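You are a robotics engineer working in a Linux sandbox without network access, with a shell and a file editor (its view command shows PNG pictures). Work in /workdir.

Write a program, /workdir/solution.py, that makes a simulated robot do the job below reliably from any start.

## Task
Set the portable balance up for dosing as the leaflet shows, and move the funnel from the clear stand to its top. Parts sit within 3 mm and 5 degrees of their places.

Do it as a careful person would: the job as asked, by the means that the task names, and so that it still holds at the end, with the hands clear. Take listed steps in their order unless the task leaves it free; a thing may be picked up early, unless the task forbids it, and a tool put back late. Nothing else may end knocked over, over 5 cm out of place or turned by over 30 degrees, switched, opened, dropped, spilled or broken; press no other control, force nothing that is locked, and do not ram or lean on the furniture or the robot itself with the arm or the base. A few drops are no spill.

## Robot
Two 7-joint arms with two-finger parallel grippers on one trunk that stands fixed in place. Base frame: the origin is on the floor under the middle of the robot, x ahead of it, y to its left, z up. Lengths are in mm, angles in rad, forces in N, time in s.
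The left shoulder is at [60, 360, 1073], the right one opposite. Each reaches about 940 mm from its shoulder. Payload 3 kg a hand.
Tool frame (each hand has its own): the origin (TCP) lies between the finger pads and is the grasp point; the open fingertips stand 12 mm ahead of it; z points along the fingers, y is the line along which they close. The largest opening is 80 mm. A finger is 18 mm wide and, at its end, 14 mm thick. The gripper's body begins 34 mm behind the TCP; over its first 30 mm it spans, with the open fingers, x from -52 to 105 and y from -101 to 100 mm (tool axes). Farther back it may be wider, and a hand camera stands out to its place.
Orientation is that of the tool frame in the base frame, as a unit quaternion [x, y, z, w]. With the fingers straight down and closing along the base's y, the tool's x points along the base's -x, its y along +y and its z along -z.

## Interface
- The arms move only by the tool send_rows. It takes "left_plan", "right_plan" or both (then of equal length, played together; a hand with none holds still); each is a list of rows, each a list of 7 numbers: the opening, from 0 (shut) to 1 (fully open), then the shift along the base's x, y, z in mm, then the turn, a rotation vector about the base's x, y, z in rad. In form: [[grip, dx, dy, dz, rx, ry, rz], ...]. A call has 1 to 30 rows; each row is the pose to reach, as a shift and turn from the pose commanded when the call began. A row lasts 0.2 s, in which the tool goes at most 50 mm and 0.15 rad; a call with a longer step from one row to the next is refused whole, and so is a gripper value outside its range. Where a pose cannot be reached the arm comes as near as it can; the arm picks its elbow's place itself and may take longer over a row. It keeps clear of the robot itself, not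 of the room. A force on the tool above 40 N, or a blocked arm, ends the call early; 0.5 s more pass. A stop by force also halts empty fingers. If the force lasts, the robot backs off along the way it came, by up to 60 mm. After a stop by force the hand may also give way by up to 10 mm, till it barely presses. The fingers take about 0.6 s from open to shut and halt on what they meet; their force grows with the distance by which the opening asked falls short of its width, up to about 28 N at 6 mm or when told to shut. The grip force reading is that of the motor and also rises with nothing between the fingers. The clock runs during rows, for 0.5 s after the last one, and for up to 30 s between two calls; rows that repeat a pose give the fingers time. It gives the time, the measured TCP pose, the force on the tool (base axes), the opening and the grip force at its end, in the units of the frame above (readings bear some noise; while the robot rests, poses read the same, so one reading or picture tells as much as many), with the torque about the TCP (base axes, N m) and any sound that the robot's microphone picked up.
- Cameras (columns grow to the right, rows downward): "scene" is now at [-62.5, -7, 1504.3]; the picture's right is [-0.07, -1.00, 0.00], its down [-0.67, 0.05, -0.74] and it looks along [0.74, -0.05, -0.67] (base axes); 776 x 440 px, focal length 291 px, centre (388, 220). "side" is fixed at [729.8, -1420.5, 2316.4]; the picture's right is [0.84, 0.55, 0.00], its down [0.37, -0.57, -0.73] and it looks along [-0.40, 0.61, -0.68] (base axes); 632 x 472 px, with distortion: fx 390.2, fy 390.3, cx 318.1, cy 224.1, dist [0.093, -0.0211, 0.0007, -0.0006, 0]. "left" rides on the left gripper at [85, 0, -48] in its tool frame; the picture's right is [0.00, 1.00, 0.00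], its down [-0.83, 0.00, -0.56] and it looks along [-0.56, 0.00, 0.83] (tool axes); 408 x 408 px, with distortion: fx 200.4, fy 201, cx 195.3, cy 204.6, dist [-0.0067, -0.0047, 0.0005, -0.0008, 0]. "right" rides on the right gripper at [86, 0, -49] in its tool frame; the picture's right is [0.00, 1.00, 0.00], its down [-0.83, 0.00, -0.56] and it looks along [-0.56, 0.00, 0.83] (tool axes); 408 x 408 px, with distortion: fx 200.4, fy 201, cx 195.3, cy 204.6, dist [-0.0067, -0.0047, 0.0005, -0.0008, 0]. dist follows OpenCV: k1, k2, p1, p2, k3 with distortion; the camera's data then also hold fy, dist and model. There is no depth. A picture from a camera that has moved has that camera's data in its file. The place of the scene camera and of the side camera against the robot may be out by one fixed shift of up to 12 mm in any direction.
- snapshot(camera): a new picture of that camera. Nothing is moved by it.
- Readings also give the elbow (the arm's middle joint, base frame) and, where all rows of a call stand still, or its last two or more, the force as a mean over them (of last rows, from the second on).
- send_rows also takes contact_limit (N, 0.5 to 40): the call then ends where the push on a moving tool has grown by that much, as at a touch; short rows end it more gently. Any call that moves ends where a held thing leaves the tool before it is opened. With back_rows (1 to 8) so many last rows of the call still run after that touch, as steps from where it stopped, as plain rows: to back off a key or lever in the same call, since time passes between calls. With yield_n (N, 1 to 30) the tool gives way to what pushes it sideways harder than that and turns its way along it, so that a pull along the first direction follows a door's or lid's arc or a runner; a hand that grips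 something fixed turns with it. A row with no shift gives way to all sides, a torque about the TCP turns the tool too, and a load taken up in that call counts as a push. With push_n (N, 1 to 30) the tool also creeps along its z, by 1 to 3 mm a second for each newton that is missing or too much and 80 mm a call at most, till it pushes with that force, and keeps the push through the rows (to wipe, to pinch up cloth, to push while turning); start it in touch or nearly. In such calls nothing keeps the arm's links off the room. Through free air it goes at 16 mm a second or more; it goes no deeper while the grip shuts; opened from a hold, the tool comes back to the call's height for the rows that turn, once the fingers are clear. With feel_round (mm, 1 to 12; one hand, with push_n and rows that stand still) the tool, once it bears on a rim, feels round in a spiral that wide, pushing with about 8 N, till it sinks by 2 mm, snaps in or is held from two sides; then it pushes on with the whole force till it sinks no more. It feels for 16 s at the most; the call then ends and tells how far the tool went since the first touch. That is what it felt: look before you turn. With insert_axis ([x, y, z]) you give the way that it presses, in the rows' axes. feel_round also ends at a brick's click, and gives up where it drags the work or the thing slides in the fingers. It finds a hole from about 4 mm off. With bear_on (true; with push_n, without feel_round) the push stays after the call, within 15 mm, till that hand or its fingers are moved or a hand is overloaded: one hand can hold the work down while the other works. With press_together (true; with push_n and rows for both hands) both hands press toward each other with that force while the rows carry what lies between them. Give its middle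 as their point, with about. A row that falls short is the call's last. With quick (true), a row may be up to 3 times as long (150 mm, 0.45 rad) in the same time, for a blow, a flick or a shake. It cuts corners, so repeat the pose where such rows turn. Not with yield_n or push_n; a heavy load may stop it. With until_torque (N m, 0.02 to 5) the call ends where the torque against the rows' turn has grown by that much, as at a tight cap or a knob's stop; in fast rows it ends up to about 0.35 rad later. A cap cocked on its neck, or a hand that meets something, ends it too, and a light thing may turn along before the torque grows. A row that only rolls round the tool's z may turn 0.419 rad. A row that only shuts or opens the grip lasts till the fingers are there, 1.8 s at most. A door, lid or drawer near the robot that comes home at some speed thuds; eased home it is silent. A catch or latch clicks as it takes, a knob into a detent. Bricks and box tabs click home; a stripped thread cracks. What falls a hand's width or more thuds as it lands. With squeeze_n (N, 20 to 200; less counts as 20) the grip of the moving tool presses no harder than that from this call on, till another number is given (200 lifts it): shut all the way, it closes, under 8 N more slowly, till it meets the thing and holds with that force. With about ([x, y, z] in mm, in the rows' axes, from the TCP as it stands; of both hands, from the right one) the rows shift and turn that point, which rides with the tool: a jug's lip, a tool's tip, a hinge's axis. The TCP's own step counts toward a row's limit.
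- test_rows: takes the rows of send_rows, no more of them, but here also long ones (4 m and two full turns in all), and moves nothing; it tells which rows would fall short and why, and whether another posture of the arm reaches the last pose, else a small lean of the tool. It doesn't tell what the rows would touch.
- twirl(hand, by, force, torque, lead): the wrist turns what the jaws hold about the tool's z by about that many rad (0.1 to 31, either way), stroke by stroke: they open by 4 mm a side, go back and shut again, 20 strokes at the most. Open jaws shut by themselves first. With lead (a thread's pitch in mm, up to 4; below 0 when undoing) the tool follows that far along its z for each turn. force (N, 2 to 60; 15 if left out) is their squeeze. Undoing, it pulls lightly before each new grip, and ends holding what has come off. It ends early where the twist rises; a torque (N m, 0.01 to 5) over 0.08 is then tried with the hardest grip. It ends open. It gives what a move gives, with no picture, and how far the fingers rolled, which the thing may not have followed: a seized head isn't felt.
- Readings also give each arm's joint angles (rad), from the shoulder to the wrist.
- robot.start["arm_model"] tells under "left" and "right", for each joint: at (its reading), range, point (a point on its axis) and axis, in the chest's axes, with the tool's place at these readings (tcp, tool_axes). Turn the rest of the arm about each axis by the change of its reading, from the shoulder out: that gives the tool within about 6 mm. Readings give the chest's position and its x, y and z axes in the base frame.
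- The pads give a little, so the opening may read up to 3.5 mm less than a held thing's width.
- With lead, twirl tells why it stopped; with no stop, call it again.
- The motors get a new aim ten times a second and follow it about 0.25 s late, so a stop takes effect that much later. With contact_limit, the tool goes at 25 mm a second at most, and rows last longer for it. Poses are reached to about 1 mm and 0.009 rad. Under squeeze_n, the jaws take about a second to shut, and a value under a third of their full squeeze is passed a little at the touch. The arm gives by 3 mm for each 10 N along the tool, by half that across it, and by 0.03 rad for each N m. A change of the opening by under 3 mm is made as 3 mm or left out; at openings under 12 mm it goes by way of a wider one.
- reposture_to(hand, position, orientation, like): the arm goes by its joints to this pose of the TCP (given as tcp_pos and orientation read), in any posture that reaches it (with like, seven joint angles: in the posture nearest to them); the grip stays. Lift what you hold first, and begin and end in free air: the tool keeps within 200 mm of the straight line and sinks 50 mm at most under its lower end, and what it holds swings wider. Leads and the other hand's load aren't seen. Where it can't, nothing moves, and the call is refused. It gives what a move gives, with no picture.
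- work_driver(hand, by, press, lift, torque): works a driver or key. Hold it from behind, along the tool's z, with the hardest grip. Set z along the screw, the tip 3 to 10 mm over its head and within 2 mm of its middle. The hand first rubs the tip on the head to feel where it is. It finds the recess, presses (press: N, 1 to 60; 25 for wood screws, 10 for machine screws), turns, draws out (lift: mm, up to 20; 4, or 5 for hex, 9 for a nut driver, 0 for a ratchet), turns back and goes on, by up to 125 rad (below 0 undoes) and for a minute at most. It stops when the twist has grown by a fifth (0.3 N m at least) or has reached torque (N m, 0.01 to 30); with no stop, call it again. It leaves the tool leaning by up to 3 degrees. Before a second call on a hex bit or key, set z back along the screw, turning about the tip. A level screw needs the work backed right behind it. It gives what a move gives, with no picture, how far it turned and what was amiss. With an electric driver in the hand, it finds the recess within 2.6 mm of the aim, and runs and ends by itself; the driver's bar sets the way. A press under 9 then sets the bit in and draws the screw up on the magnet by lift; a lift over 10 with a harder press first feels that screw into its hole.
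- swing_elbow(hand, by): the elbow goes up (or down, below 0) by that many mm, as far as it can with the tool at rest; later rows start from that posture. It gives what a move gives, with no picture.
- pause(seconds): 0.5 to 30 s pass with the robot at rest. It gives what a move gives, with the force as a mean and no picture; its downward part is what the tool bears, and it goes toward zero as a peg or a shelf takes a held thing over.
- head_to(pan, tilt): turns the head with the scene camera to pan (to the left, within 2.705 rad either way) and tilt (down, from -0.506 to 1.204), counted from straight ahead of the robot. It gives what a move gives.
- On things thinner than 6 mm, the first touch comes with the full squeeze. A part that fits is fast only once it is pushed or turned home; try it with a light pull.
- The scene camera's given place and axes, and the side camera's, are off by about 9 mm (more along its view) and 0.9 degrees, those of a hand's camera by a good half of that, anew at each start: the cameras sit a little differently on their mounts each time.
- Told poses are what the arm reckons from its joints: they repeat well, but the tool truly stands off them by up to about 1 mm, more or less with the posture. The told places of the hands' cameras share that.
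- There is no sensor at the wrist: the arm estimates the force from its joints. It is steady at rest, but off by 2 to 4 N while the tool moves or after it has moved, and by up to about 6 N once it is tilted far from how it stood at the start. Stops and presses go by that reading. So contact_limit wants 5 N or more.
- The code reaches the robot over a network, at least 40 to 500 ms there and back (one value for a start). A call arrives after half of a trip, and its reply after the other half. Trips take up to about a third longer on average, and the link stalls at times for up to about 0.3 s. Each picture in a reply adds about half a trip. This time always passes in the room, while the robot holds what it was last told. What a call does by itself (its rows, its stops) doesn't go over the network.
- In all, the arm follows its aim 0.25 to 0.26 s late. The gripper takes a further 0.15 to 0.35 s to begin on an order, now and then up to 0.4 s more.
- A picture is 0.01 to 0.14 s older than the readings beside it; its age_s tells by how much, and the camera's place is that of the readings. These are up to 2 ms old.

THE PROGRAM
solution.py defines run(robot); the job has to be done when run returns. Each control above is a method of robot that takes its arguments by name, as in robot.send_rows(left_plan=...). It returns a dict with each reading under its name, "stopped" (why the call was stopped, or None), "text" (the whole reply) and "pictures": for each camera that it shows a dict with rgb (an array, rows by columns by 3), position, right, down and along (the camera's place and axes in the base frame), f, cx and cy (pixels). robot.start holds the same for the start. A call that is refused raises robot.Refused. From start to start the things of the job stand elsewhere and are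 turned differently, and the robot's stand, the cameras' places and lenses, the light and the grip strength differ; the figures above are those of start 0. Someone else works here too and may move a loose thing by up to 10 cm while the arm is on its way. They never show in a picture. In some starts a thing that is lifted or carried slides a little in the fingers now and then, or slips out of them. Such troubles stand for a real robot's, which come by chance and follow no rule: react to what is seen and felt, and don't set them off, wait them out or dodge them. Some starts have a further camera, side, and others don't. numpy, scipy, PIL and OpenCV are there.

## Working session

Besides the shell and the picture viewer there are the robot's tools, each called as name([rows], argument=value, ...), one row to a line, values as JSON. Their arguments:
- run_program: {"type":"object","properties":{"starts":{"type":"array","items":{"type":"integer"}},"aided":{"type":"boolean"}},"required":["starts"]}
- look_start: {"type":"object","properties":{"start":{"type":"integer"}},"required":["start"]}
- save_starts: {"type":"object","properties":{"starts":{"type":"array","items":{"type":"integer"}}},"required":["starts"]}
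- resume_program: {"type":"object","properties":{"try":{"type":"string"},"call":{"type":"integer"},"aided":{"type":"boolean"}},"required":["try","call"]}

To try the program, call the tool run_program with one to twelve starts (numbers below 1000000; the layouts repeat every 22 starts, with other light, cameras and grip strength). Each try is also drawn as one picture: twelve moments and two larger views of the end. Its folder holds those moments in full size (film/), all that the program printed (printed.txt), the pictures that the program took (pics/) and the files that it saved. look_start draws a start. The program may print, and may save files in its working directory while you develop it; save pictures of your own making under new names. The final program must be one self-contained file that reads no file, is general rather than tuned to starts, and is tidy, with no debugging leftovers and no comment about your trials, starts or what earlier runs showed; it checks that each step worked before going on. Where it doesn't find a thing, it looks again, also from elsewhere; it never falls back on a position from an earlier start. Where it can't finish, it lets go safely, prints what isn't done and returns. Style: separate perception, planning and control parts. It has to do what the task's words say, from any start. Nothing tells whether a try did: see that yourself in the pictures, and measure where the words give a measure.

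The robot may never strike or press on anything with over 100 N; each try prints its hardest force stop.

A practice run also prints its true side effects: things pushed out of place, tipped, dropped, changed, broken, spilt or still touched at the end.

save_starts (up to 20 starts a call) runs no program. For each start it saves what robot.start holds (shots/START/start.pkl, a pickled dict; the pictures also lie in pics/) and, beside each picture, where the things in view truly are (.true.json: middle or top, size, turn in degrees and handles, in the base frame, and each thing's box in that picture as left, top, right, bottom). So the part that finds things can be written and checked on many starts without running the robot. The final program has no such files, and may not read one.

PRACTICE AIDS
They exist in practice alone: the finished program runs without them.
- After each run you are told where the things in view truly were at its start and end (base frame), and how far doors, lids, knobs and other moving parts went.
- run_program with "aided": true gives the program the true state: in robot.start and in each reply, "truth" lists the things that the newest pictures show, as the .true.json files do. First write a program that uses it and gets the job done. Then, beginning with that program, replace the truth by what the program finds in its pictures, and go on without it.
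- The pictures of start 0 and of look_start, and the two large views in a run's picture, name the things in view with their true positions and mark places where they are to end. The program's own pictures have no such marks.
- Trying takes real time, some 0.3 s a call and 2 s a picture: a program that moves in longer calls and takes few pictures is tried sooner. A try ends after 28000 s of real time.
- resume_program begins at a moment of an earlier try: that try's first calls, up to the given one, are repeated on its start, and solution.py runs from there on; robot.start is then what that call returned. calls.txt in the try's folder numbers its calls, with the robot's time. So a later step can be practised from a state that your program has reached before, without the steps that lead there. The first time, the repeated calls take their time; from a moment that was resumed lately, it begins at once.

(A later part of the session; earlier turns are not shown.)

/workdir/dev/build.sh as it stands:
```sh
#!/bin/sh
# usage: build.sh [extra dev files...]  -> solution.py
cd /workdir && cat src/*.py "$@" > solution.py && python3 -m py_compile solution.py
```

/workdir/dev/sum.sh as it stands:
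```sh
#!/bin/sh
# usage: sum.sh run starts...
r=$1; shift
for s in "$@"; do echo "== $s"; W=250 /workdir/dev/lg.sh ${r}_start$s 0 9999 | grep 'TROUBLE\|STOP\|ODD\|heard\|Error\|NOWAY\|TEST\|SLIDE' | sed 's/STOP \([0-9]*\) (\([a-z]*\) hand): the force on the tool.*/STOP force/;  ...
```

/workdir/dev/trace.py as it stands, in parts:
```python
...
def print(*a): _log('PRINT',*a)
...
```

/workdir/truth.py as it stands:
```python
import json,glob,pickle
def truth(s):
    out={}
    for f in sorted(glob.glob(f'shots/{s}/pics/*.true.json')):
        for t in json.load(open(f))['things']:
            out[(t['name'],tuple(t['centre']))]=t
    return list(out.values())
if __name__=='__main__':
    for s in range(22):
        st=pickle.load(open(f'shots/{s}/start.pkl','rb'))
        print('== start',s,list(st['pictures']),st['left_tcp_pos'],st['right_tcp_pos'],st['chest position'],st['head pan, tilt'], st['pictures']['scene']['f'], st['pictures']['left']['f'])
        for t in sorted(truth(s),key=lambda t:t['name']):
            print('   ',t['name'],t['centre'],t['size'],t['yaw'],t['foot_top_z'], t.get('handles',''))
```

```bash
cd /workdir && cat dev/trace.py; cat dev/lg.sh; ls dev
```

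```text
# ---- development tracing (not part of the final program)
import time as _time, pickle as _pickle, traceback as _tb
np.set_printoptions(precision=1,suppress=True,linewidth=220)
_LOG=[]; _N=[0]; _EV=[]
def _log(*a): _LOG.append('%d '%_N[0]+' '.join(str(x) for x in a))
def _p(p): return '(%.1f %.1f %.1f y%.1f l%.1f)'%(*p[:3,3],yaw_of(p),lean_of(p))
class _Robot:
    def __init__(s,r): s._r=r; s.start=r.start; s.Refused=r.Refused; s.truth=None
    def __getattr__(s,name):
        f=getattr(s._r,name)
        def g(**k):
            _N[0]+=1; rep=f(**k)
            if name=='send_rows':
                for side in('left','right'):
                    if side+'_plan' in k:
                        pl=k[side+'_plan']
                        _log('   rows',side[0],len(pl),np.array(pl[-1][1:4]),'g%.0f'%(pl[-1][0]*80),{a:b for a,b in k.items() if 'plan' not in a} or '','->',np.array(rep[side+'_tcp_pos']),'f',np.array(rep[side+'_ft_force']),'w',rep[side+'_grip_width'],'t',rep['time'],'q7 %s'%','.join('%.0f'%np.degrees(q) for q in rep[side+'_joint angles']),*(['STOP',rep['stopped']] if rep['stopped'] else []))
                if rep['stopped'] or any(w in rep['text'] for w in ('sound','heard','thud','click','short')): _log('   TEXT',' | '.join(l for l in rep['text'].split('\n') if not l.startswith(('left_','right_','chest','head','time')))[:400])
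            if name=='test_rows':
                if 'short' in rep['text']: _log('   TEST',rep['text'][:150])
            elif rep.get('truth'):
                s.truth=rep['truth']; tr=s.truth if isinstance(s.truth,list) else s.truth.get('things',[])
                odd=[(t['name'],t['centre'],t['yaw'],t.get('tilt')) for t in tr if (t.get('tilt') or 0)>8 and 'leaflet' not in t['name']]
                if odd: _log('ODD',odd)
            return rep
        return g
def _wrap(owner,name,show):
    f=owner[name] if isinstance(owner,dict) else getattr(owner,name)
    def g(*a,**k):
        t=_time.process_time(); r=f(*a,**k)
        try:
            s=show(r,*a,**k)
            if s is not None: _log(name,s,'[%.1fs]'%(_time.process_time()-t))
        except Exception as e: _log(name,'logfail',repr(e))
        return r
    if isinstance(owner,dict): owner[name]=g
    else: setattr(owner,name,g)
_JOB=[None]
def _truth(shape,pose):
    tr=_JOB[0].robot.truth
    if not tr: return ''
    tr=tr if isinstance(tr,list) else tr.get('things',[])
    c=apply(pose,(-30,0,73) if shape is BALANCE else shape.height/2*Z)
    key={'pan':'vial pan','vial':'dosing vial','cup':'funnel cup','funnel':'powder funnel','pane':'glass pane','rack':'pane rack'}.get(shape.name,shape.name)
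    m=[t for t in tr if t['name'].endswith(key)]
    if not m: return ''
    t=min(m,key=lambda t:np.linalg.norm(c-t['centre']))
    return ' TRUE %s err %s yaw %s tilt %s'%(t['centre'],c-t['centre'],t['yaw'],t.get('tilt'))
def _ev(kind,views,things,**k): _EV.append(dict(kind=kind,n=_N[0],views=[(v.n,v.camera,v.pose,v.told,[(b.shape.name,getattr(b.shape,'key',None),b.pose) for b in v.blockers]) for v in views],things=[(t.shape.name,t.pose) for t in things if 'bench' not in t.shape.name],**k))
_hs=hand_shape
def hand_shape(o,w=True):
    s=_hs(o,w); s.key=(o,w); return s
def _look(r,s,arm): r.n=_N[0]
_wrap(Job,'look',_look)
def _seen(r,s,views,t,others=None):
    _ev('seen',views,[t]+[o for o in (others or s.things) if o is not t],mounts=dict(s.mounts),bench=s.bench)
    return '%s %s %s %s%s'%(t.shape.name,r,_p(t.pose),' '.join('%.2f'%support([v],t,others or s.things) for v in views) if len(views)<4 else '%.2f'%support(views,t,others or s.things),_truth(t.shape,t.pose))
_wrap(Scene,'is_seen',_seen)
_wrap(Scene,'calibrate',lambda r,s,v:'%.1f %s'%(s.bench,[twist_between(np.eye(4),m)*[1,1,1,57,57,57] for m in s.mounts.values()]))
_wrap(Scene,'seek',lambda r,s,v,t:'%s %s %s'%(t.shape.name,r,_p(t.pose)))
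def _held(r,s,v,load,tool,seat):
    m=twist_between(nearest_like(seat.part,s.place_of(seat),load.thing.pose),load.thing.pose)*[1,1,1,57.3,57.3,57.3]
    sl=(tool@load.in_hand-tool@load.taken)[:3,3]
    return '%s %s off seat %s %s %s'%(seat.part.name,r,m,'SLIDE' if np.linalg.norm(sl)>4 else 'slid',sl)
_wrap(Scene,'measure_held',_held)
_wrap(Scene,'measure_seated',lambda r,s,v,part,seat:'%s %s %s'%(seat.name,None if r is None else np.array(r),twist_between(nearest_like(seat.part,s.place_of(seat),part.pose),part.pose)*[1,1,1,57.3,57.3,57.3]))
_wrap(globals(),'plan_step',lambda r,reaches,seat,scene:_ct((_JOB[0].arm_for(r[0]),r[0]),seat)+' whole %s'%r[1] if r[0] else 'NONE')
_ct=(lambda r,seat:'%s %s cost %.1f grasp %s pick %s spare %.0f place %s spare %.0f'%(seat.name,r[0].side,r[1].cost,r[1].grasp[:3,3],r[0].reach.angles(r[1].source@r[1].grasp),r[0].reach.spare(r[1].source@r[1].grasp),r[0].reach.angles(r[1].goal@r[1].grasp),r[0].reach.spare(r[1].goal@r[1].grasp)))
_wrap(Job,'post_observer',lambda r,s,arm,*a:'%s %s'%(s.partner(arm).pose[:3,3],s.partner(arm).reach.angles(s.partner(arm).pose)))
_wrap(Job,'try_travel',lambda r,s,arm,pose:None if r else 'NOWAY %s %s %s -> %s %s'%(arm.side,arm.pose[:3,3],arm.reach.angles(arm.pose),pose[:3,3],arm.reach.angles(pose)))
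_wrap(globals(),'plan_balance_move',lambda r,reach,*a:'%s %.0f'%(_p(r),pane_reach(reach,r)))
_init=Job.__init__
def _jinit(s,robot): _init(s,robot); _JOB[0]=s
Job.__init__=_jinit
_tinit=Trouble.__init__
def _tr(s,*a): Exception.__init__(s,*a); _log('TROUBLE',*a)
def print(*a): _log('PRINT',*a)
Trouble.__init__=_tr; Stuck.__init__=lambda s,*a:(Exception.__init__(s,*a),_log('TROUBLE STUCK',*a))[0]
_run=run
def run(robot):
    try: _run(_Robot(robot))
    except Exception: _log(_tb.format_exc()); raise
    finally:
        open('log.txt','w').write('\n'.join(_LOG)+'\n'); _pickle.dump(_EV,open('events.pkl','wb'))
#!/bin/sh
# usage: lg.sh rundir first last [grep -v pattern]
awk -v a=$2 -v b=$3 '$1>=a && $1<=b' /workdir/runs/$1/log.txt | sed 's/ \[[0-9.]*s\]//; s/ t [0-9.]* q7 [-0-9.,]*//; s/{.contact_limit.: /{/; s/   */ /g; s/left joints allow[^|]*|//; s/right joints allow[^|]*|//; s/STOP stopped in row/STOP/; s/TRUE \[[^]]*\] //' | grep -v "${4:-NOTHING}" | cut -c1-${W:-170}
bench.py
build.sh
counter
crop.py
ev.py
evraw.py
lax.py
lg.sh
lib0.py
m1.pkl
m1.py
m2.pkl
m2.py
m3.py
metro.py
mont.py
off.py
ov.py
src_bak_027
sub.py
sum.sh
t1.py
t2.py
t_cal.py
t_held.py
t_pane.py
t_pick.py
t_plan.py
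t_rack.py
t_search.py
t_vial.py
trace.py
vis.py
x_drop.py
x_far.py
x_slide.py
x_slip.py
x_survey.py
```

```bash
cd /workdir && dev/build.sh dev/trace.py && echo built
```

```text
built
```

run_program(starts=[33], aided=true)

```text
start 33: the program ran to its end; ended at 704 s after 459 calls; force stops 0; side effects: none; picture: runs/034_start33/film.png
truly, at the start (base frame, mm): black vial pan middle [713.0, -202.0, 738.0], turned -65.0 degrees; dosing vial middle [713.0, -341.0, 753.0], turned -100.0 degrees; glass pane middle [699.0, 241.0, 782.0], turned 2.0 degrees; glass pane middle [700.0, 201.0, 782.0], turned 2.0 degrees; glass pane middle [702.0, 161.0, 782.0], turned 2.0 degrees; glass pane middle [704.0, 121.0, 782.0], turned 2.0 degrees; shield lid middle [930.0, 207.0, 740.0], turned -85.0 degrees; black funnel cup middle [904.0, -285.0, 810.0], turned -126.0 degrees; powder funnel middle [863.0, -342.0, 795.0], turned -126.0 degrees; pane rack middle [701.0, 181.0, 739.0], turned -88.0 degrees; portable balance middle [780.0, -50.0, 798.0], turned -90.0 degrees; clear stand middle [883.0, -314.0, 767.0], turned -126.0 degrees
truly, at the end (base frame, mm): black vial pan middle [779.0, -25.0, 787.0], turned -64.0 degrees; dosing vial middle [779.0, -26.0, 816.0], turned -90.0 degrees; glass pane middle [834.0, -9.0, 820.0], turned -74.0 degrees; glass pane middle [795.0, -80.0, 820.0], turned 15.0 degrees; glass pane middle [724.0, -40.0, 820.0], turned -74.0 degrees; glass pane middle [763.0, 30.0, 820.0], turned 16.0 degrees; shield lid middle [779.0, -26.0, 880.0], turned -74.0 degrees; black funnel cup middle [779.0, -26.0, 896.0], turned -147.0 degrees; powder funnel middle [779.0, -26.0, 894.0], turned -125.0 degrees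; pane rack middle [701.0, 183.0, 739.0], turned -88.0 degrees
```

```bash
cd /workdir && dev/sum.sh 034 33; grep 'is_seen.*False\|measure_seated\|PRINT' runs/034_start33/log.txt | cut -c1-200
```

```text
== 33
127 TROUBLE the vial does not seem to sit right
372 rows l 10 [ 0. 0. -10.8] g0 {7.0} -> [769.6 -25.8 898.6] f [0.7 2.4 0.4] w 48.0 STOP force
382 rows l 10 [ 0. 0. -10.6] g0 {7.0} -> [767.4 -26.8 899.6] f [0.6 2.3 1.1] w 48.0 STOP force
94 measure_seated the pan on the spindle [0.7 0.1] [ 0.6 -0.2 -0.1 -0.1 -0.1 -0. ] [0.1s]
126 measure_seated the vial in the pan [3.7 4.3] [-5.8 -0.2  0.   0.1  4.3 -0. ] [0.1s]
127 PRINT Trying again, as the vial does not seem to sit right.
133 measure_seated the vial in the pan [3.6 4.4] [-5.7 -0.4 -0.1  0.2  4.4  0. ] [0.1s]
168 measure_seated the vial in the pan [1.1 0.8] [-0.5 -0.2  0.6 -0.  -0.8 -0. ] [0.2s]
199 measure_seated the back pane in its slots [0.7 0.5] [-0.3  0.1 -0.5 -0.5  0.1  0.2] [0.1s]
273 measure_seated the right pane in its slots [0.7 0.5] [-0.4 -0.5 -0.6 -0.4  0.3  0.1] [0.3s]
307 measure_seated the front pane in its slots [0.3 0.4] [-0.1 -0.3 -0.3 -0.2  0.1 -0.3] [0.2s]
339 measure_seated the left pane in its slots [0.1 0.3] [-0.4 -0.1  0.1 -0.1  0.3 -0.1] [0.1s]
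396 measure_seated the lid on the posts [1.2 0.2] [ 0.8 -0.9  0.3  0.1 -0.1  0.2] [0.1s]
423 measure_seated the cup in the lid's collar [0.6 0.3] [-0.4  0.  -0.3  0.2 -0.1  0. ] [0.1s]
453 measure_seated the funnel in the cup [2.3 0.5] [ 0.8 -1.4  1.9 -0.2 -0.5 -0. ] [0.2s]
459 PRINT The balance is set up.
```

View /workdir/runs/034_start33/film.png

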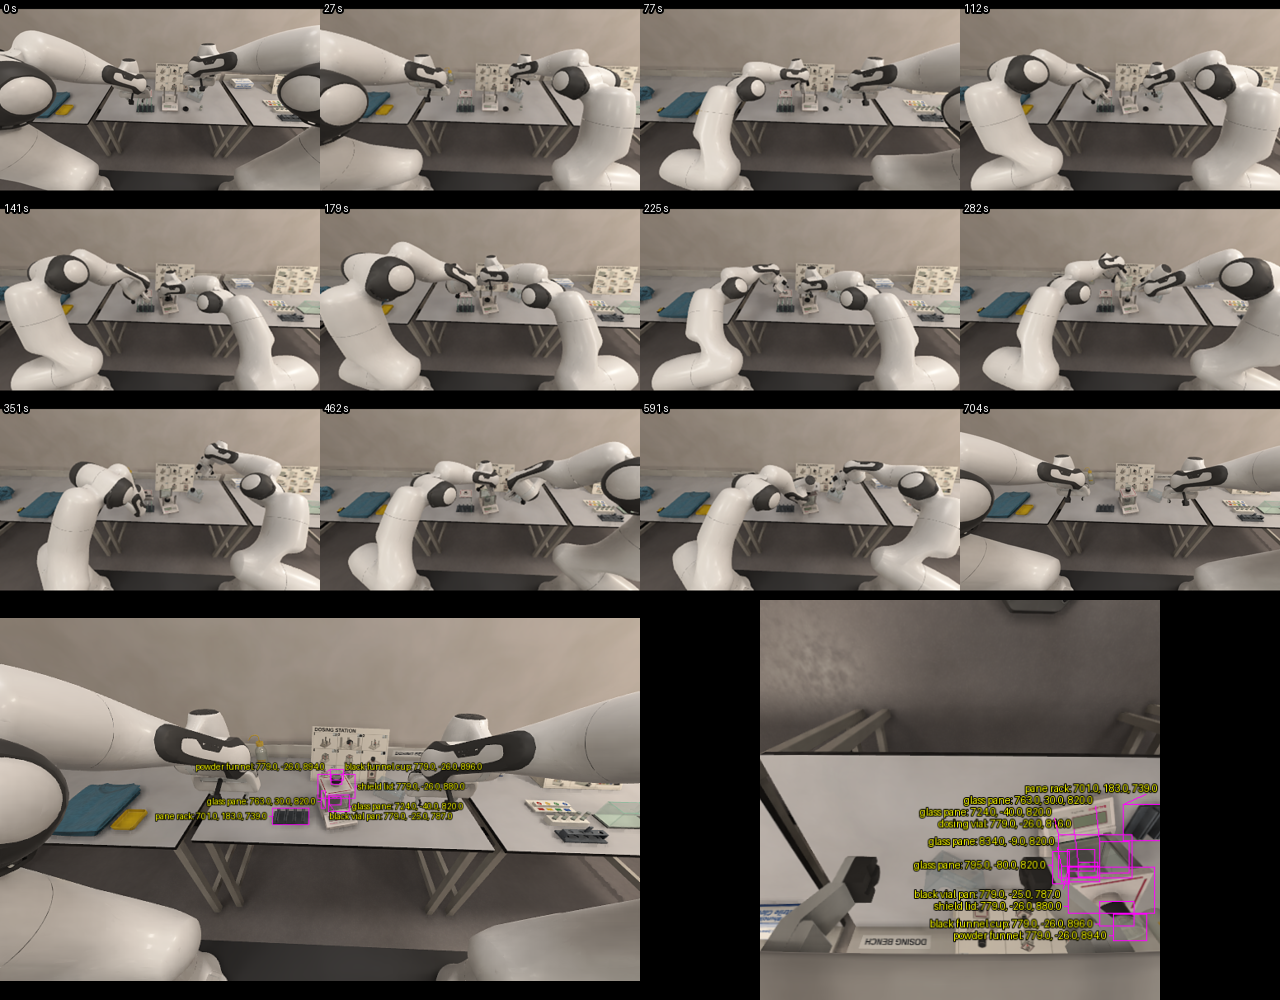

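```bash
cd /workdir && W=200 dev/lg.sh 034_start33 108 168 'is_seen rack' | head -90
```

```text
108 is_seen vial True (713.8 -342.5 723.9 y-0.0 l0.0) 0.43 err [ 0.8 -1.5 -0.6] yaw -100.0 tilt 0
109 rows r 3 [0. 0. 0.] g0 -> [ 711.8 -341.9 756.4] f [-1.3 -0.6 -0.6] w 24.2
110 rows r 9 [ 0. 0. 30.] g0 {12.0} -> [ 711.5 -342.7 785.9] f [0.7 0.8 0. ] w 24.2
111 rows r 10 [ 0. 0. 147.4] g0 -> [ 711.8 -342. 934.1] f [0. 0.4 0.4] w 24.2
113 rows r 13 [ 67.1 315.3 -0.8] g0 -> [778.9 -26.9 933.1] f [ 0.6 -0.3 1.2] w 24.2
114 rows r 17 [ 0. -0. -72.1] g0 {12.0} -> [778.8 -27.5 860.9] f [ 0.6 -1.7 2.1] w 24.2
116 is_seen vial True (781.3 -27.3 828.5 y8.0 l0.4) 0.46 0.41 err [ 2.1 -0.3 -1. ] yaw -92.0 tilt 0
116 is_seen pan True (781.1 -26.2 772.9 y15.8 l0.1) 0.76 0.72 err [ 1.1 -0.2 -1.1] yaw -64.0 tilt 0
116 measure_held vial True off seat [ 0.1 -1.1 41.6 0.1 -0.2 0. ] slid [ 0.2 -0.1 0. ]
117 rows r 7 [ -0.2 0.4 -24.9] g0 {12.0} -> [778.5 -26.8 836.2] f [ 0.8 -1.7 0.5] w 24.2
118 rows r 2 [0.2 0.5 0.1] g0 {12.0} -> [778.9 -26.7 836.6] f [ 0.3 -1.2 -0.2] w 24.2
120 is_seen vial True (781.1 -26.6 803.6 y8.0 l0.4) 0.42 0.49 err [ 2.2 -0.4 -1.9] yaw -92.0 tilt 0
120 is_seen pan True (781.1 -26.3 773.0 y15.8 l0.1) 0.75 0.72 err [ 1.1 -0.3 -1. ] yaw -64.0 tilt 0
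120 measure_held vial True off seat [ 0. -0.3 16.6 -0.2 0.5 -0. ] slid [ 0.1 -0. -0.5]
121 rows r 11 [ 0. 0. -13.] g0 {7.0} -> [778.5 -26.3 823.3] f [-0.2 0.4 2.3] w 24.2
122 rows r 4 [ 0. 0. -3.3] g0 {10} -> [778.6 -26.4 819.5] f [0.8 0.1 3.3] w 24.2
123 rows r 3 [0. 0. 0.] g44 -> [778.6 -26.5 819.6] f [0.7 0.1 3.4] w 44.4
124 rows r 17 [ 0. 0. 72.3] g44 {12.0} -> [778.7 -26.1 892.6] f [ 1.7 -0.4 1.9] w 44.4
126 is_seen vial True (775.3 -27.3 787.0 y8.1 l4.1) 0.46 0.41 err [-1.6 -1.1 -0.5] yaw -92.0 tilt 0
126 measure_seated the vial in the pan [3.7 4.3] [-5.8 -0.2 0. 0.1 4.3 -0. ]
127 rows r 4 [ 0. 0. 23.3] g44 -> [778.6 -26.4 915.7] f [0.5 0. 0.3] w 44.4
127 TROUBLE the vial does not seem to sit right
127 PRINT Trying again, as the vial does not seem to sit right.
128 rows l 3 [0. 0. 0.] g80 -> [649. 119.6 967.6] f [ 1. 1. -1.2] w 79.9
129 rows r 3 [0. 0. 0.] g56 -> [778.6 -26.3 915.7] f [ 0.4 -0.1 0.2] w 56.4
131 is_seen balance True (780.8 -26.1 723.9 y15.4 l0.0) 0.51 0.36 err [ 0.8 -0. -1.1] yaw -74.0 tilt 0
131 seek balance True (780.8 -26.1 723.9 y15.4 l0.0)
133 is_seen vial True (775.6 -27.3 786.9 y8.1 l4.2) 0.45 0.47 err [-1.3 -1.1 -0.7] yaw -92.0 tilt 0
133 measure_seated the vial in the pan [3.6 4.4] [-5.7 -0.4 -0.1 0.2 4.4 0. ]
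133 plan_step the vial in the pan right cost 1.6 grasp [-0.6 0. 33.4] pick [15.5 5.8 0.7] spare 35 place [15.7 10.1 -0. ] spare 45 whole True
135 rows r 3 [-1.1 -0.9 -1.5] g44 -> [777.8 -27. 914.1] f [ 1. -1.1 0.9] w 44.4
137 rows l 8 [153.3 54.2 -84. ] g80 -> [802.8 173.8 883.7] f [-0.3 -3.8 -1.4] w 79.9
137 post_observer [802.8 173.8 883.7] [-95.9 45.5 -0.2]
138 is_seen vial True (773.9 -27.9 787.0 y15.7 l4.2) 0.44 err [-3. -1.7 -0.5] yaw -92.0 tilt 0
139 rows r 6 [ -1.7 -0.6 -46.8] g44 -> [776. -27.3 867.1] f [-0.3 -0.5 2. ] w 44.4
140 is_seen vial True (776.9 -27.4 786.8 y15.7 l4.2) 0.47 err [ 0. -1.2 -0.8] yaw -92.0 tilt 0
141 rows r 3 [ 3.1 0.4 -0.2] g44 {12.0} -> [778.6 -27.3 867.5] f [-1.6 -0.9 1.1] w 44.4
142 rows r 2 [ 0.2 -0. -0.4] g44 {12.0} -> [779.5 -27.3 866.6] f [-0.6 0. 1.7] w 44.4
143 rows r 2 [-0.7 -0.1 0.5] g44 {12.0} -> [778.6 -27.4 867.5] f [ 0.3 -1.1 0.6] w 44.4
144 rows r 2 [ 0.2 0.1 -0.4] g44 {12.0} -> [778.5 -27. 867.2] f [-0.6 -0.3 1.3] w 44.4
145 rows r 14 [ 0. 0. -47.] g44 {7.0} -> [778.8 -27.1 820.2] f [-0.1 -0.6 -0.4] w 44.4
146 is_seen vial True (777.2 -27.3 786.8 y15.7 l4.2) 0.46 err [ 0.3 -1.1 -0.8] yaw -92.0 tilt 0
147 rows r 3 [0. 0. 0.] g0 -> [779. -27.1 820.3] f [ 0.2 -0.5 2.2] w 24.0
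148 rows r 9 [ 0. 0. 30.] g0 {12.0} -> [778.8 -27.4 849.8] f [0.2 0.1 1.6] w 24.0
149 rows r 7 [ 0. 0. 84.5] g0 -> [779.1 -27.6 934.5] f [ 0.9 -1. -0.5] w 24.0
151 rows r 2 [ 1.3 1.3 -0.2] g0 -> [779.9 -26.1 934.3] f [1.2 0.4 0.8] w 24.0
152 rows r 17 [ 0. 0. -71.9] g0 {12.0} -> [780.1 -25.6 862.2] f [ 1.2 -0.3 2.3] w 24.0
154 is_seen vial True (782.8 -25.1 828.1 y15.9 l0.1) 0.39 0.36 err [ 1.7 -0.1 -2.4] yaw -91.0 tilt 4
154 is_seen pan True (780.4 -26.8 773.1 y15.7 l0.1) 0.77 0.73 err [ 1.4 -0.8 -0.9] yaw -64.0 tilt 0
154 measure_held vial True off seat [ 2.9 0.9 41. 0. -0. 0. ] slid [ 2. 0.3 -0.7]
155 rows r 7 [ -2.8 -1. -24.2] g0 {12.0} -> [776.8 -27. 838.3] f [ 1. -0.4 2.1] w 24.0
156 rows r 2 [ 0.9 -0.3 -0.1] g0 {12.0} -> [778.1 -26.9 838.3] f [ 0.5 -0.3 1.4] w 24.0
158 is_seen vial True (781.6 -26.1 803.8 y15.9 l0.2) 0.45 0.40 err [ 2.5 -0.1 -2.7] yaw -91.0 tilt 4
158 is_seen pan True (780.3 -26.9 773.2 y15.7 l0.1) 0.77 0.74 err [ 1.3 -0.9 -0.8] yaw -64.0 tilt 0
158 measure_held vial True off seat [ 1.5 0.4 16.7 -0. -0. 0. ] slid [ 2.7 0.6 -1. ]
159 rows r 2 [-1.7 -0.1 0.5] g0 {12.0} -> [776.1 -26.8 838. ] f [ 0.7 -1.8 1. ] w 24.0
160 rows r 2 [ 0.8 -0.9 0.6] g0 {12.0} -> [777.2 -28.1 838.4] f [ 1.9 -1.4 1.9] w 24.0
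162 is_seen vial True (780.7 -27.3 803.9 y15.9 l0.1) 0.45 0.35 err [ 2.6 0.7 -2.6] yaw -91.0 tilt 4
162 is_seen pan True (780.3 -27.0 773.2 y15.7 l0.2) 0.77 0.74 err [ 1.3 -1. -0.8] yaw -64.0 tilt 0
162 measure_held vial True off seat [ 0.3 -0.4 16.7 -0. 0. -0. ] slid [ 2.7 0.6 -1.1]
163 rows r 11 [ 0. 0. -13.] g0 {7.0} -> [777.4 -28.2 826.1] f [1.5 1.1 2.4] w 24.0
164 rows r 4 [ 0. 0. -4.4] g0 {10} -> [777.2 -27.7 821.2] f [1. 1.8 0.1] w 24.0
165 rows r 3 [0. 0. 0.] g44 -> [777.2 -27.8 821.2] f [1.6 0.7 0.1] w 44.2
166 rows r 17 [ 0. 0. 71.9] g44 {12.0} -> [777.2 -28.1 893.4] f [-1.6 -1.7 1. ] w 44.2
168 is_seen vial True (779.8 -27.3 787.8 y15.9 l1.0) 0.54 0.58 err [ 0.4 -1.5 0.3] yaw -90.0 tilt 0
168 measure_seated the vial in the pan [1.1 0.8] [-0.5 -0.2 0.6 -0. -0.8 -0. ]
```

```bash
cd /workdir && W=200 dev/lg.sh 034_start33 345 397 'is_seen rack' | head -90; cat dev/ev.py
```

```text
345 is_seen lid True (932.2 209.1 723.9 y95.1 l0.0) 0.92 err [ 2.2 2.1 -1.6] yaw -85.0 tilt 0
346 rows l 12 [ 0.2 2.4 -138. ] g70 -> [922.2 211.3 778.4] f [ 1. -0.1 0.3] w 70.1
347 is_seen lid True (932.4 207.5 723.9 y95.1 l0.0) 0.86 err [ 2.4 0.5 -1.6] yaw -85.0 tilt 0
348 rows l 2 [ 0.2 -1.5 0. ] g70 {12.0} -> [922.6 209. 778.6] f [ 0.3 0.5 -0.2] w 70.1
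349 rows l 2 [-0.3 0.3 -0.7] g70 {12.0} -> [922.3 210.3 777.4] f [0.4 0.3 0.9] w 70.1
350 rows l 2 [ 0. -1. 0.5] g70 {12.0} -> [922.9 208.9 777.6] f [2.3 1.6 0.5] w 70.1
351 rows l 2 [-0.6 0.4 0.3] g70 {12.0} -> [921.7 209.6 778.4] f [2.2 0.8 0.1] w 70.1
352 rows l 8 [ 0. 0. -23.5] g70 {7.0} -> [921.6 209.2 754.9] f [0.4 1.8 0.1] w 70.1
353 is_seen lid True (932.6 207.6 723.9 y95.0 l0.0) 0.83 err [ 2.6 0.6 -1.6] yaw -85.0 tilt 0
354 rows l 3 [0. 0. 0.] g0 -> [921.6 209.2 754.9] f [ 0.4 1.3 -0.2] w 48.0
355 rows l 9 [ 0. 0. 30.] g0 {12.0} -> [922. 209.4 784.6] f [ 1.1 2.5 -2.3] w 48.0
356 rows l 10 [ 0. 0. 147.3] g0 -> [921.8 209.1 932.1] f [ 1.7 2. -1.2] w 48.0
358 rows l 12 [-152.5 -233.8 -0.2] g0 -> [769.6 -24.7 932. ] f [ 0. 1.8 -0.6] w 48.0
359 rows l 2 [ 0. 0. -1.] g0 {12.0} -> [769.4 -24.4 930.5] f [ 1.7 1.2 -0.9] w 48.0
361 is_seen lid True (779.9 -24.6 900.6 y105.7 l0.5) 0.82 0.62 err [ 2. 0.5 -0.9] yaw -74.0 tilt 0
361 is_seen balance True (779.9 -25.5 723.9 y15.6 l0.0) 0.00 0.68 err [ 1. -0.6 -1.1] yaw -74.0 tilt 0
361 measure_held lid True off seat [ 0.9 -0.3 36.7 0.3 0.4 0.1] slid [-0.7 -0.1 1.1]
362 rows l 8 [ -0. -0.8 -26.2] g0 {12.0} -> [768.9 -25.7 904.7] f [ 1.1 1.5 -1.6] w 48.0
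363 rows l 2 [0.4 0.2 0.1] g0 {12.0} -> [769.3 -25.6 904.5] f [ 0.8 2. -1.4] w 48.0
365 is_seen lid True (780.6 -25.4 874.9 y105.7 l0.3) 0.83 0.49 err [ 1.5 0.5 -0.6] yaw -74.0 tilt 1
365 is_seen balance True (779.6 -26.2 723.9 y15.7 l0.0) 0.00 0.69 err [ 0.7 -1.4 -1.1] yaw -74.0 tilt 0
365 measure_held lid True off seat [ 0.5 -1.2 11. -0.3 -0.1 -0. ] slid [-0.1 -0.1 1.3]
366 rows l 2 [-1.2 -1. -0.3] g0 {12.0} -> [769. -26.3 904. ] f [0.7 0.7 0.9] w 48.0
367 rows l 2 [-0.6 -0. 0.5] g0 {12.0} -> [767.6 -26.3 904.7] f [ 0.9 2.1 -0.6] w 48.0
368 rows l 2 [ 0.8 -0. -0.2] g0 {12.0} -> [768. -25.8 904.2] f [ 0.2 1.3 -0.9] w 48.0
369 rows l 2 [ 0.4 -0.5 0.3] g0 {12.0} -> [769.4 -26.7 904.9] f [ 0.7 1.2 -2.2] w 48.0
371 is_seen lid True (779.9 -26.6 874.7 y105.7 l0.4) 0.83 0.54 err [ 2. 0.4 -0.8] yaw -74.0 tilt 0
371 is_seen balance True (779.6 -26.4 723.9 y15.7 l0.0) 0.00 0.68 err [ 0.7 -1.5 -1.1] yaw -74.0 tilt 0
371 measure_held lid True off seat [-0.2 -0.3 10.8 0.3 -0.3 -0. ] slid [-0.6 -0.1 0.9]
372 rows l 10 [ 0. 0. -10.8] g0 {7.0} -> [769.6 -25.8 898.6] f [0.7 2.4 0.4] w 48.0 STOP 9 (left hand): the force on the tool changed by as much as was asked; the commanded pose now lies on the row's 
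372 TEXT  stopped in row 9 (left hand): the force on the tool changed by as much as was asked; the commanded pose now lies on the row's line, as far along as the tool got
373 rows l 4 [-0.6 -1.1 6.7] g0 {12.0} -> [768.3 -27.5 905.6] f [ 1.8 2.1 -2.1] w 48.0
375 is_seen lid True (779.0 -27.5 875.6 y105.7 l0.4) 0.82 0.52 err [ 2.1 0.5 -0.9] yaw -74.0 tilt 0
375 is_seen balance True (779.6 -26.4 723.9 y15.7 l0.0) 0.00 0.68 err [ 0.7 -1.5 -1.1] yaw -74.0 tilt 0
375 measure_held lid True off seat [-0.9 0.9 11.7 0.4 -0. 0. ] slid [-0.4 -0.2 1.1]
376 rows l 2 [-1.6 0.5 -0.5] g0 {12.0} -> [766.7 -27. 905.2] f [ 1.1 0.7 -1.3] w 48.0
377 rows l 2 [ 0.7 0.6 -0.4] g0 {12.0} -> [766.9 -26.8 904.8] f [ 1.4 0.5 -0.9] w 48.0
378 rows l 2 [0.5 0.4 0. ] g0 {12.0} -> [767.9 -25.8 904.9] f [ 1.8 1.2 -1.7] w 48.0
379 rows l 2 [-0.5 -0.6 -0.1] g0 {12.0} -> [768.1 -27. 904.2] f [ 2.2 2.4 -0.8] w 48.0
381 is_seen lid True (778.6 -26.9 874.5 y105.6 l0.1) 0.82 0.53 err [ 1.6 0.1 -1. ] yaw -74.0 tilt 0
381 is_seen balance True (779.4 -26.5 723.9 y15.7 l0.0) 0.00 0.68 err [ 0.5 -1.6 -1.1] yaw -74.0 tilt 0
381 measure_held lid True off seat [-0.2 0.8 10.6 -0. 0.1 -0.1] slid [-0.9 0. 1.2]
382 rows l 10 [ 0. 0. -10.6] g0 {7.0} -> [767.4 -26.8 899.6] f [0.6 2.3 1.1] w 48.0 STOP 9 (left hand): the force on the tool changed by as much as was asked; the commanded pose now lies on the row's 
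382 TEXT  stopped in row 9 (left hand): the force on the tool changed by as much as was asked; the commanded pose now lies on the row's line, as far along as the tool got
383 rows l 3 [0.7 0.6 4.7] g0 {12.0} -> [768.3 -26. 904.2] f [ 0.1 0.7 -1.2] w 48.0
385 is_seen lid True (779.2 -26.0 874.4 y105.6 l0.3) 0.83 0.51 err [ 2.1 -0. -1.1] yaw -74.0 tilt 1
385 is_seen balance True (779.4 -26.5 723.9 y15.7 l0.0) 0.00 0.68 err [ 0.5 -1.7 -1.1] yaw -74.0 tilt 0
385 measure_held lid True off seat [ 0.6 0. 10.5 -0.3 -0.2 -0.2] slid [-0.5 -0.2 1.1]
386 rows l 2 [ 1.8 -0.3 0.4] g0 {12.0} -> [770.3 -25.9 904.1] f [ 1.3 1.3 -2.4] w 48.0
387 rows l 2 [-0.4 -0.6 0.6] g0 {12.0} -> [769.2 -27.5 905.5] f [ 1. 1.7 -1.1] w 48.0
388 rows l 2 [ 0.7 1. -0.8] g0 {12.0} -> [770.4 -26.2 904.8] f [ 0.4 0.8 -1.2] w 48.0
389 rows l 2 [-0.5 -0.3 -0.1] g0 {12.0} -> [769.6 -26.4 904.4] f [ 1.3 0.2 -0.7] w 48.0
391 is_seen lid True (780.1 -26.5 874.6 y105.6 l0.5) 0.83 0.51 err [ 1.2 0.6 -0.9] yaw -74.0 tilt 0
391 is_seen balance True (779.5 -26.5 723.9 y15.7 l0.0) 0.00 0.68 err [ 0.7 -1.7 -1.1] yaw -74.0 tilt 0
391 measure_held lid True off seat [-0.1 -0.5 10.7 0.5 0.2 -0.1] slid [-0.6 -0. 1.2]
392 rows l 10 [ 0. 0. -10.7] g0 {7.0} -> [769.7 -25.7 894.6] f [0.4 4.1 1.9] w 48.0
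393 rows l 3 [0. 0. 0.] g70 -> [769.7 -27. 894.1] f [0.7 1.6 2.2] w 69.8
394 rows l 12 [ 0. 0. 48.] g70 {12.0} -> [769.8 -26.1 941.7] f [1.3 2.2 0.4] w 70.1
396 is_seen lid True (780.3 -25.5 864.2 y105.8 l0.2) 0.84 0.62 err [ 1.4 0.5 -1.3] yaw -74.0 tilt 0
396 measure_seated the lid on the posts [1.2 0.2] [ 0.8 -0.9 0.3 0.1 -0.1 0.2]
396 plan_step the cup in the lid's collar right cost 4.0 grasp [-1.5 0. 38.7] pick [15. 25. -0.] spare 33 place [-6.7 24.8 0.1] spare 81 whole True
"""usage: ev.py rundir n[:shape] ...  -> v/a.png"""
exec(open('/workdir/dev/off.py').read())
ims=[]
for a in sys.argv[1:]:
    if '/' in a: d=a; EV=events(d); continue
    n,*nm=a.split(':')
    es=[e for e in EV if e['n']==int(n) and (not nm or e['things'][0][0]==nm[0])]
    views,things=revive(d,es[0]); ims+=[zoom(v,things) for v in views[:4]]
grid(ims,min(4,len(ims)),'/workdir/v/a.png')
```

```bash
cd /workdir && python3 dev/ev.py runs/034_start33 126:vial 168:vial && python3 -c "
from PIL import Image; print(Image.open('/workdir/v/a.png').size)"; cat dev/off.py dev/bench.py
```

```text
(1320, 330)
"""Offline helpers: loads the sources and a try's pictures."""
import sys,glob,json,time,pickle; sys.path[:0]=['/workdir/dev','/workdir']
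import vis
from truth import truth
exec(''.join(open(f).read() for f in sorted(glob.glob('/workdir/src/*.py'))))
np.set_printoptions(precision=2,suppress=True,linewidth=180)
def mkview(f,mount=np.eye(4),opening=80):
    p=vis.load(f); cam='left' if 'left' in f else 'right'
    v=View(cam,p,mount); v.file=f; v.raw=p['rgb']
    v.blockers=[Thing(hand_shape(opening,False),v.told@inverse(CAMERA_IN_TOOL))]
    return v
NAMES={'black vial pan':PAN,'dosing vial':VIAL,'glass pane':PANE,'shield lid':LID,'black funnel cup':CUP,'powder funnel':FUNNEL,'portable balance':BALANCE,'pane rack':RACK}
def true_poses(start):
    out={}
    for t in truth(start%22):
        if t['name'] in NAMES:
            s=NAMES[t['name']]; p=upright((*t['centre'][:2],t['foot_top_z'][0]),t['yaw'])
            if s is BALANCE: p=upright(p[:3,3],t['yaw']+90)@frame((30,0,0))
            if s is RACK: p=upright(p[:3,3],t['yaw']+90)
            out.setdefault(s,[]).append(p)
    out.setdefault(BALANCE,[upright((810,-50,725))])
    return out
def overlay(v,things,scale=2,show=None):
    im=cv2.resize(v.raw,None,fx=scale,fy=scale,interpolation=cv2.INTER_CUBIC)
    for t in (things if show is None else show):
        e=v.edges_of(t,things)
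        if not len(e): continue
        tol=pixel_tolerance(v,t,0.7); off,w,g=match_edges(v,e,tol); off=off/tol; px,_=v.project(e['point'])
        for p,o in zip(px,off):
            c=(0,255,0) if abs(o)<0.7 else (255,255,0) if abs(o)<1.5 else (255,0,0)
            cv2.circle(im,tuple(np.round(((p+0.5)*scale-0.5)*8).astype(int)),12,c,-1,cv2.LINE_AA,3)
    return im[::-1,::-1]
def grid(ims,cols,out):
    ims=list(ims)
    while len(ims)%cols: ims.append(np.zeros_like(ims[0]))
    cv2.imwrite(out,np.vstack([np.hstack(ims[i:i+cols]) for i in range(0,len(ims),cols)])[...,::-1])
SHAPES={s.name:s for s in (BALANCE,PAN,VIAL,PANE,LID,CUP,FUNNEL,FOREARM,RACK,STAND)}
def events(d): return pickle.load(open(d+'/events.pkl','rb'))
@functools.cache
def picfiles(d):
    ns=[int(l.split()[0]) for l in open(d+'/calls.txt') if 'snapshot' in l]
    fs=sorted((f for f in glob.glob(d+'/pics/*.png') if '/000_' not in f),key=lambda f:int(f.split('/')[-1].split('_')[0]))
    return dict(zip(ns,fs))
def revive(d,e):
    views=[]
    for n,cam,pose,told,bl in e['views']:
        v=mkview(picfiles(d)[n],e['mounts'][cam]); v.pose=pose; v.n=n
        v.blockers=[Thing(hand_shape(*k) if nm=='hand' else SHAPES[nm],p) for nm,k,p in bl]; views.append(v)
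    return views,[Thing(SHAPES[nm],p) for nm,p in e['things']]
def zoom(v,things,size=330,half=None,show=None):
    t=things[0]; im=overlay(v,things,3,show if show is not None else things[:1])[::-1,::-1]; c=apply(t.pose,t.shape.height/2*Z)
    px,d=v.project(c[None]); half=half or 0.8*np.ptp(t.shape.corners,axis=0).max()
    s=size/(2*half*v.focal[0]/d[0]*3); s=max(s,size/1224); c0=px[0]*3+1
    out=cv2.warpAffine(np.ascontiguousarray(im),np.array([[-s,0,size/2+s*c0[0]],[0,-s,size/2+s*c0[1]]]),(size,size),flags=cv2.INTER_AREA)
    cv2.putText(out,'%s %s %.2f'%(v.n,t.shape.name,support([v],t,things)),(3,14),0,0.5,(255,0,255),1)
    return out
"""Offline test bench on logged is_seen events with truth."""
exec(open('/workdir/dev/off.py').read())
import re
def cases(dirs,names,only=None):
    out=[]
    for d in dirs:
        EV=events(d); L=open(d+'/log.txt').read().split('\n'); S=[(i,l) for i,l in enumerate(L) if l.split(' ')[1:2]==['is_seen']]
        assert len(S)==len(EV)
        last={}
        for e,(i,l) in zip(EV,S):
            nm=e['things'][0][0]
            m=re.search(r'err \[([^\]]*)\] yaw (\S+) tilt (\S+)',l)
            if nm not in names or not m or nm=='rack': continue
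            err=np.array(m.group(1).split(),float)
            if np.linalg.norm(err)>8: continue
            nxt=[x for x in L[i+1:i+4] if x.split(' ')[0]==str(e['n']) and 'measure_' in x]
            stage='survey' if len(e['views'])>4 else 'pick' if len(e['views'])==1 else 'two' if not nxt else ('held' if 'held' in nxt[0] else 'seated') if nxt[0].split()[2]==nm or nm in nxt[0].split()[2:5] else 'holder'
            if only and stage not in only: continue
            views,things=revive(d,e)
            for v in views: v.pose=v.told@e['mounts'][v.camera]
            t=things[0]; c=apply(t.pose,(-30,0,73) if t.shape is BALANCE else t.shape.height/2*Z)-err
            if stage=='pick':
                dist=np.linalg.norm((views[0].told@inverse(CAMERA_IN_TOOL))[:3,3]-t.position)-t.shape.height
                stage='pick'+('A' if dist>48 else 'B' if dist>8 else 'C')
            true=upright(c-t.shape.height/2*Z,yaw_of(t.pose)) if t.shape is not BALANCE else t.pose
            out.append(dict(d=d,n=e['n'],stage=stage,name=nm,views=views,true=raised(true,0.6),others=[o for o in things[1:] if o.shape.name!=nm or nm=='pane']))
    return out
def evaluate(C,shape,false=True):
    rng=np.random.default_rng(0); R={}
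    for c in C:
        sl=ON_BENCH if c['stage'][:4] in('pick','surv') else slack(3,1,frame(shape.height*0.8*Z))
        t=Thing(shape,shifted(c['true'],rng.normal(0,1.5,3)*(1,1,0 if sl is ON_BENCH else 1)))
        fit(c['views'],{t:sl},c['others'],COARSE_TO_FINE[1:],VIEW_SLACK if len(c["views"])==2 else None); c['fit']=t
        e=apply(t.pose,shape.height/2*Z)-apply(c['true'],shape.height/2*Z); fs=0
        if false:
            for a in (70,250):
                f=Thing(shape,shifted(c['true'],turn(Z,a+c['n'])@(45*X) if c['stage'][-1]!='C' else turn(Z,a+c['n'])@(16*X))); fit(c['views'],{f:sl},c['others'],COARSE_TO_FINE[1:]); fs=max(fs,support(c['views'],f,c['others']) if distance(f.pose,t.pose)>5 else 0)
        R.setdefault(c['stage'],[]).append([*e,lean_of(t.pose),support(c['views'],t,c['others']),fs])
    for k in sorted(R):
        r=np.array(R[k]); print('%-7s n%-3d err %s sd %s lean %.1f sup %.2f min %.2f false %.2f max %.2f'%(k,len(r),r[:,:3].mean(0).round(1),r[:,:3].std(0).round(1),r[:,3].mean(),r[:,4].mean(),r[:,4].min(),r[:,5].mean(),r[:,5].max()))
def groups(C,shape,parts):
    """mean offset (mm) and response of each edge group at the fitted poses"""
    for name,(edges,walls) in parts.items():
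        g=Shape('g',shape.solids,edges,walls,opaque=shape.opaque,period=0); R={}
        for c in C:
            for i,v in enumerate(c['views']):
                t=Thing(g,c['fit'].pose); e=v.edges_of(t,c['others'])
                if len(e)<3: continue
                px=pixel_tolerance(v,t,1.2); f,w,gr=match_edges(v,e,px); ok=np.isfinite(f)
                k=c['stage']+('' if len(c['views'])!=2 else str(i)); mm=f/np.linalg.norm(gr,axis=1); w=w/np.minimum(v.across(e)[3],1)
                R.setdefault(k,[]).append([np.nansum(mm*w),w[ok].sum(),np.nansum(w*np.exp(-(f/pixel_tolerance(v,t,.7))**2)),len(e)])
        print('%-9s'%name,*['%s %+.1f/%.2f'%(k,(s:=np.sum(R[k],0))[0]/max(s[1],1e-6),s[2]/s[3]) for k in sorted(R)])
RUNS=['runs/019_start%d'%s for s in (1,2,3,4)]
def relative(dirs,name,shape=None,verbose=False):
    """error of the held part's foot relative to its holder, after a joint fit"""
    R=[]; rng=np.random.default_rng(0)
    for d in dirs:
        EV=events(d); L=open(d+'/log.txt').read().split('\n'); S=[(i,l) for i,l in enumerate(L) if l.split(' ')[1:2]==['is_seen']]; r=[]
        for k,(e,(i,l)) in enumerate(zip(EV,S)):
            if e['things'][0][0]!=name or len(e['views'])!=2 or 'measure_held '+name not in L[i+2] or 'err' not in l or 'err' not in L[i+1]: continue
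            errs=[np.array(re.search(r'err \[([^\]]*)\]',x).group(1).split(),float) for x in (l,L[i+1])]
            views,things=revive(d,e)
            for v in views: v.pose=v.told@e['mounts'][v.camera]
            part=things[0]; part.shape=shape or part.shape; holder=next(t for t in things[1:] if t.shape.name==L[i+1].split()[2]); bal=next(t for t in things if t.shape is BALANCE)
            mid=lambda t:apply(t.pose,(-30,0,73) if t.shape is BALANCE else t.shape.height/2*Z)
            true=[mid(part)-errs[0],mid(holder)-errs[1]]; tool=views[0].told@inverse(CAMERA_IN_TOOL)
            part.pose=shifted(part.pose,errs[1]-errs[0])
            sl={bal:slack((1.5,1.5,0.3),(0.1,0.1,1)),part:slack((3,0.5,3),(0.2,0.5,0.15),inverse(part.pose)@tool)}; sl.setdefault(holder,slack((1.5,1.5,0.7),(0.2,0.2,1)))
            fit(views,sl,things,COARSE_TO_FINE[1:],VIEW_SLACK)
            r.append(((mid(part)-true[0])-(mid(holder)-true[1]))@turn(Z,yaw_of(tool)))
        if r: R.append(np.mean(r,0)); verbose and print(d,len(r),np.mean(r,0).round(1),np.std(r,0).round(1))
    print(name,'tool x,y,z mean',np.mean(R,0).round(2),'rms',np.sqrt(np.mean(np.square(R),0)).round(2))
```

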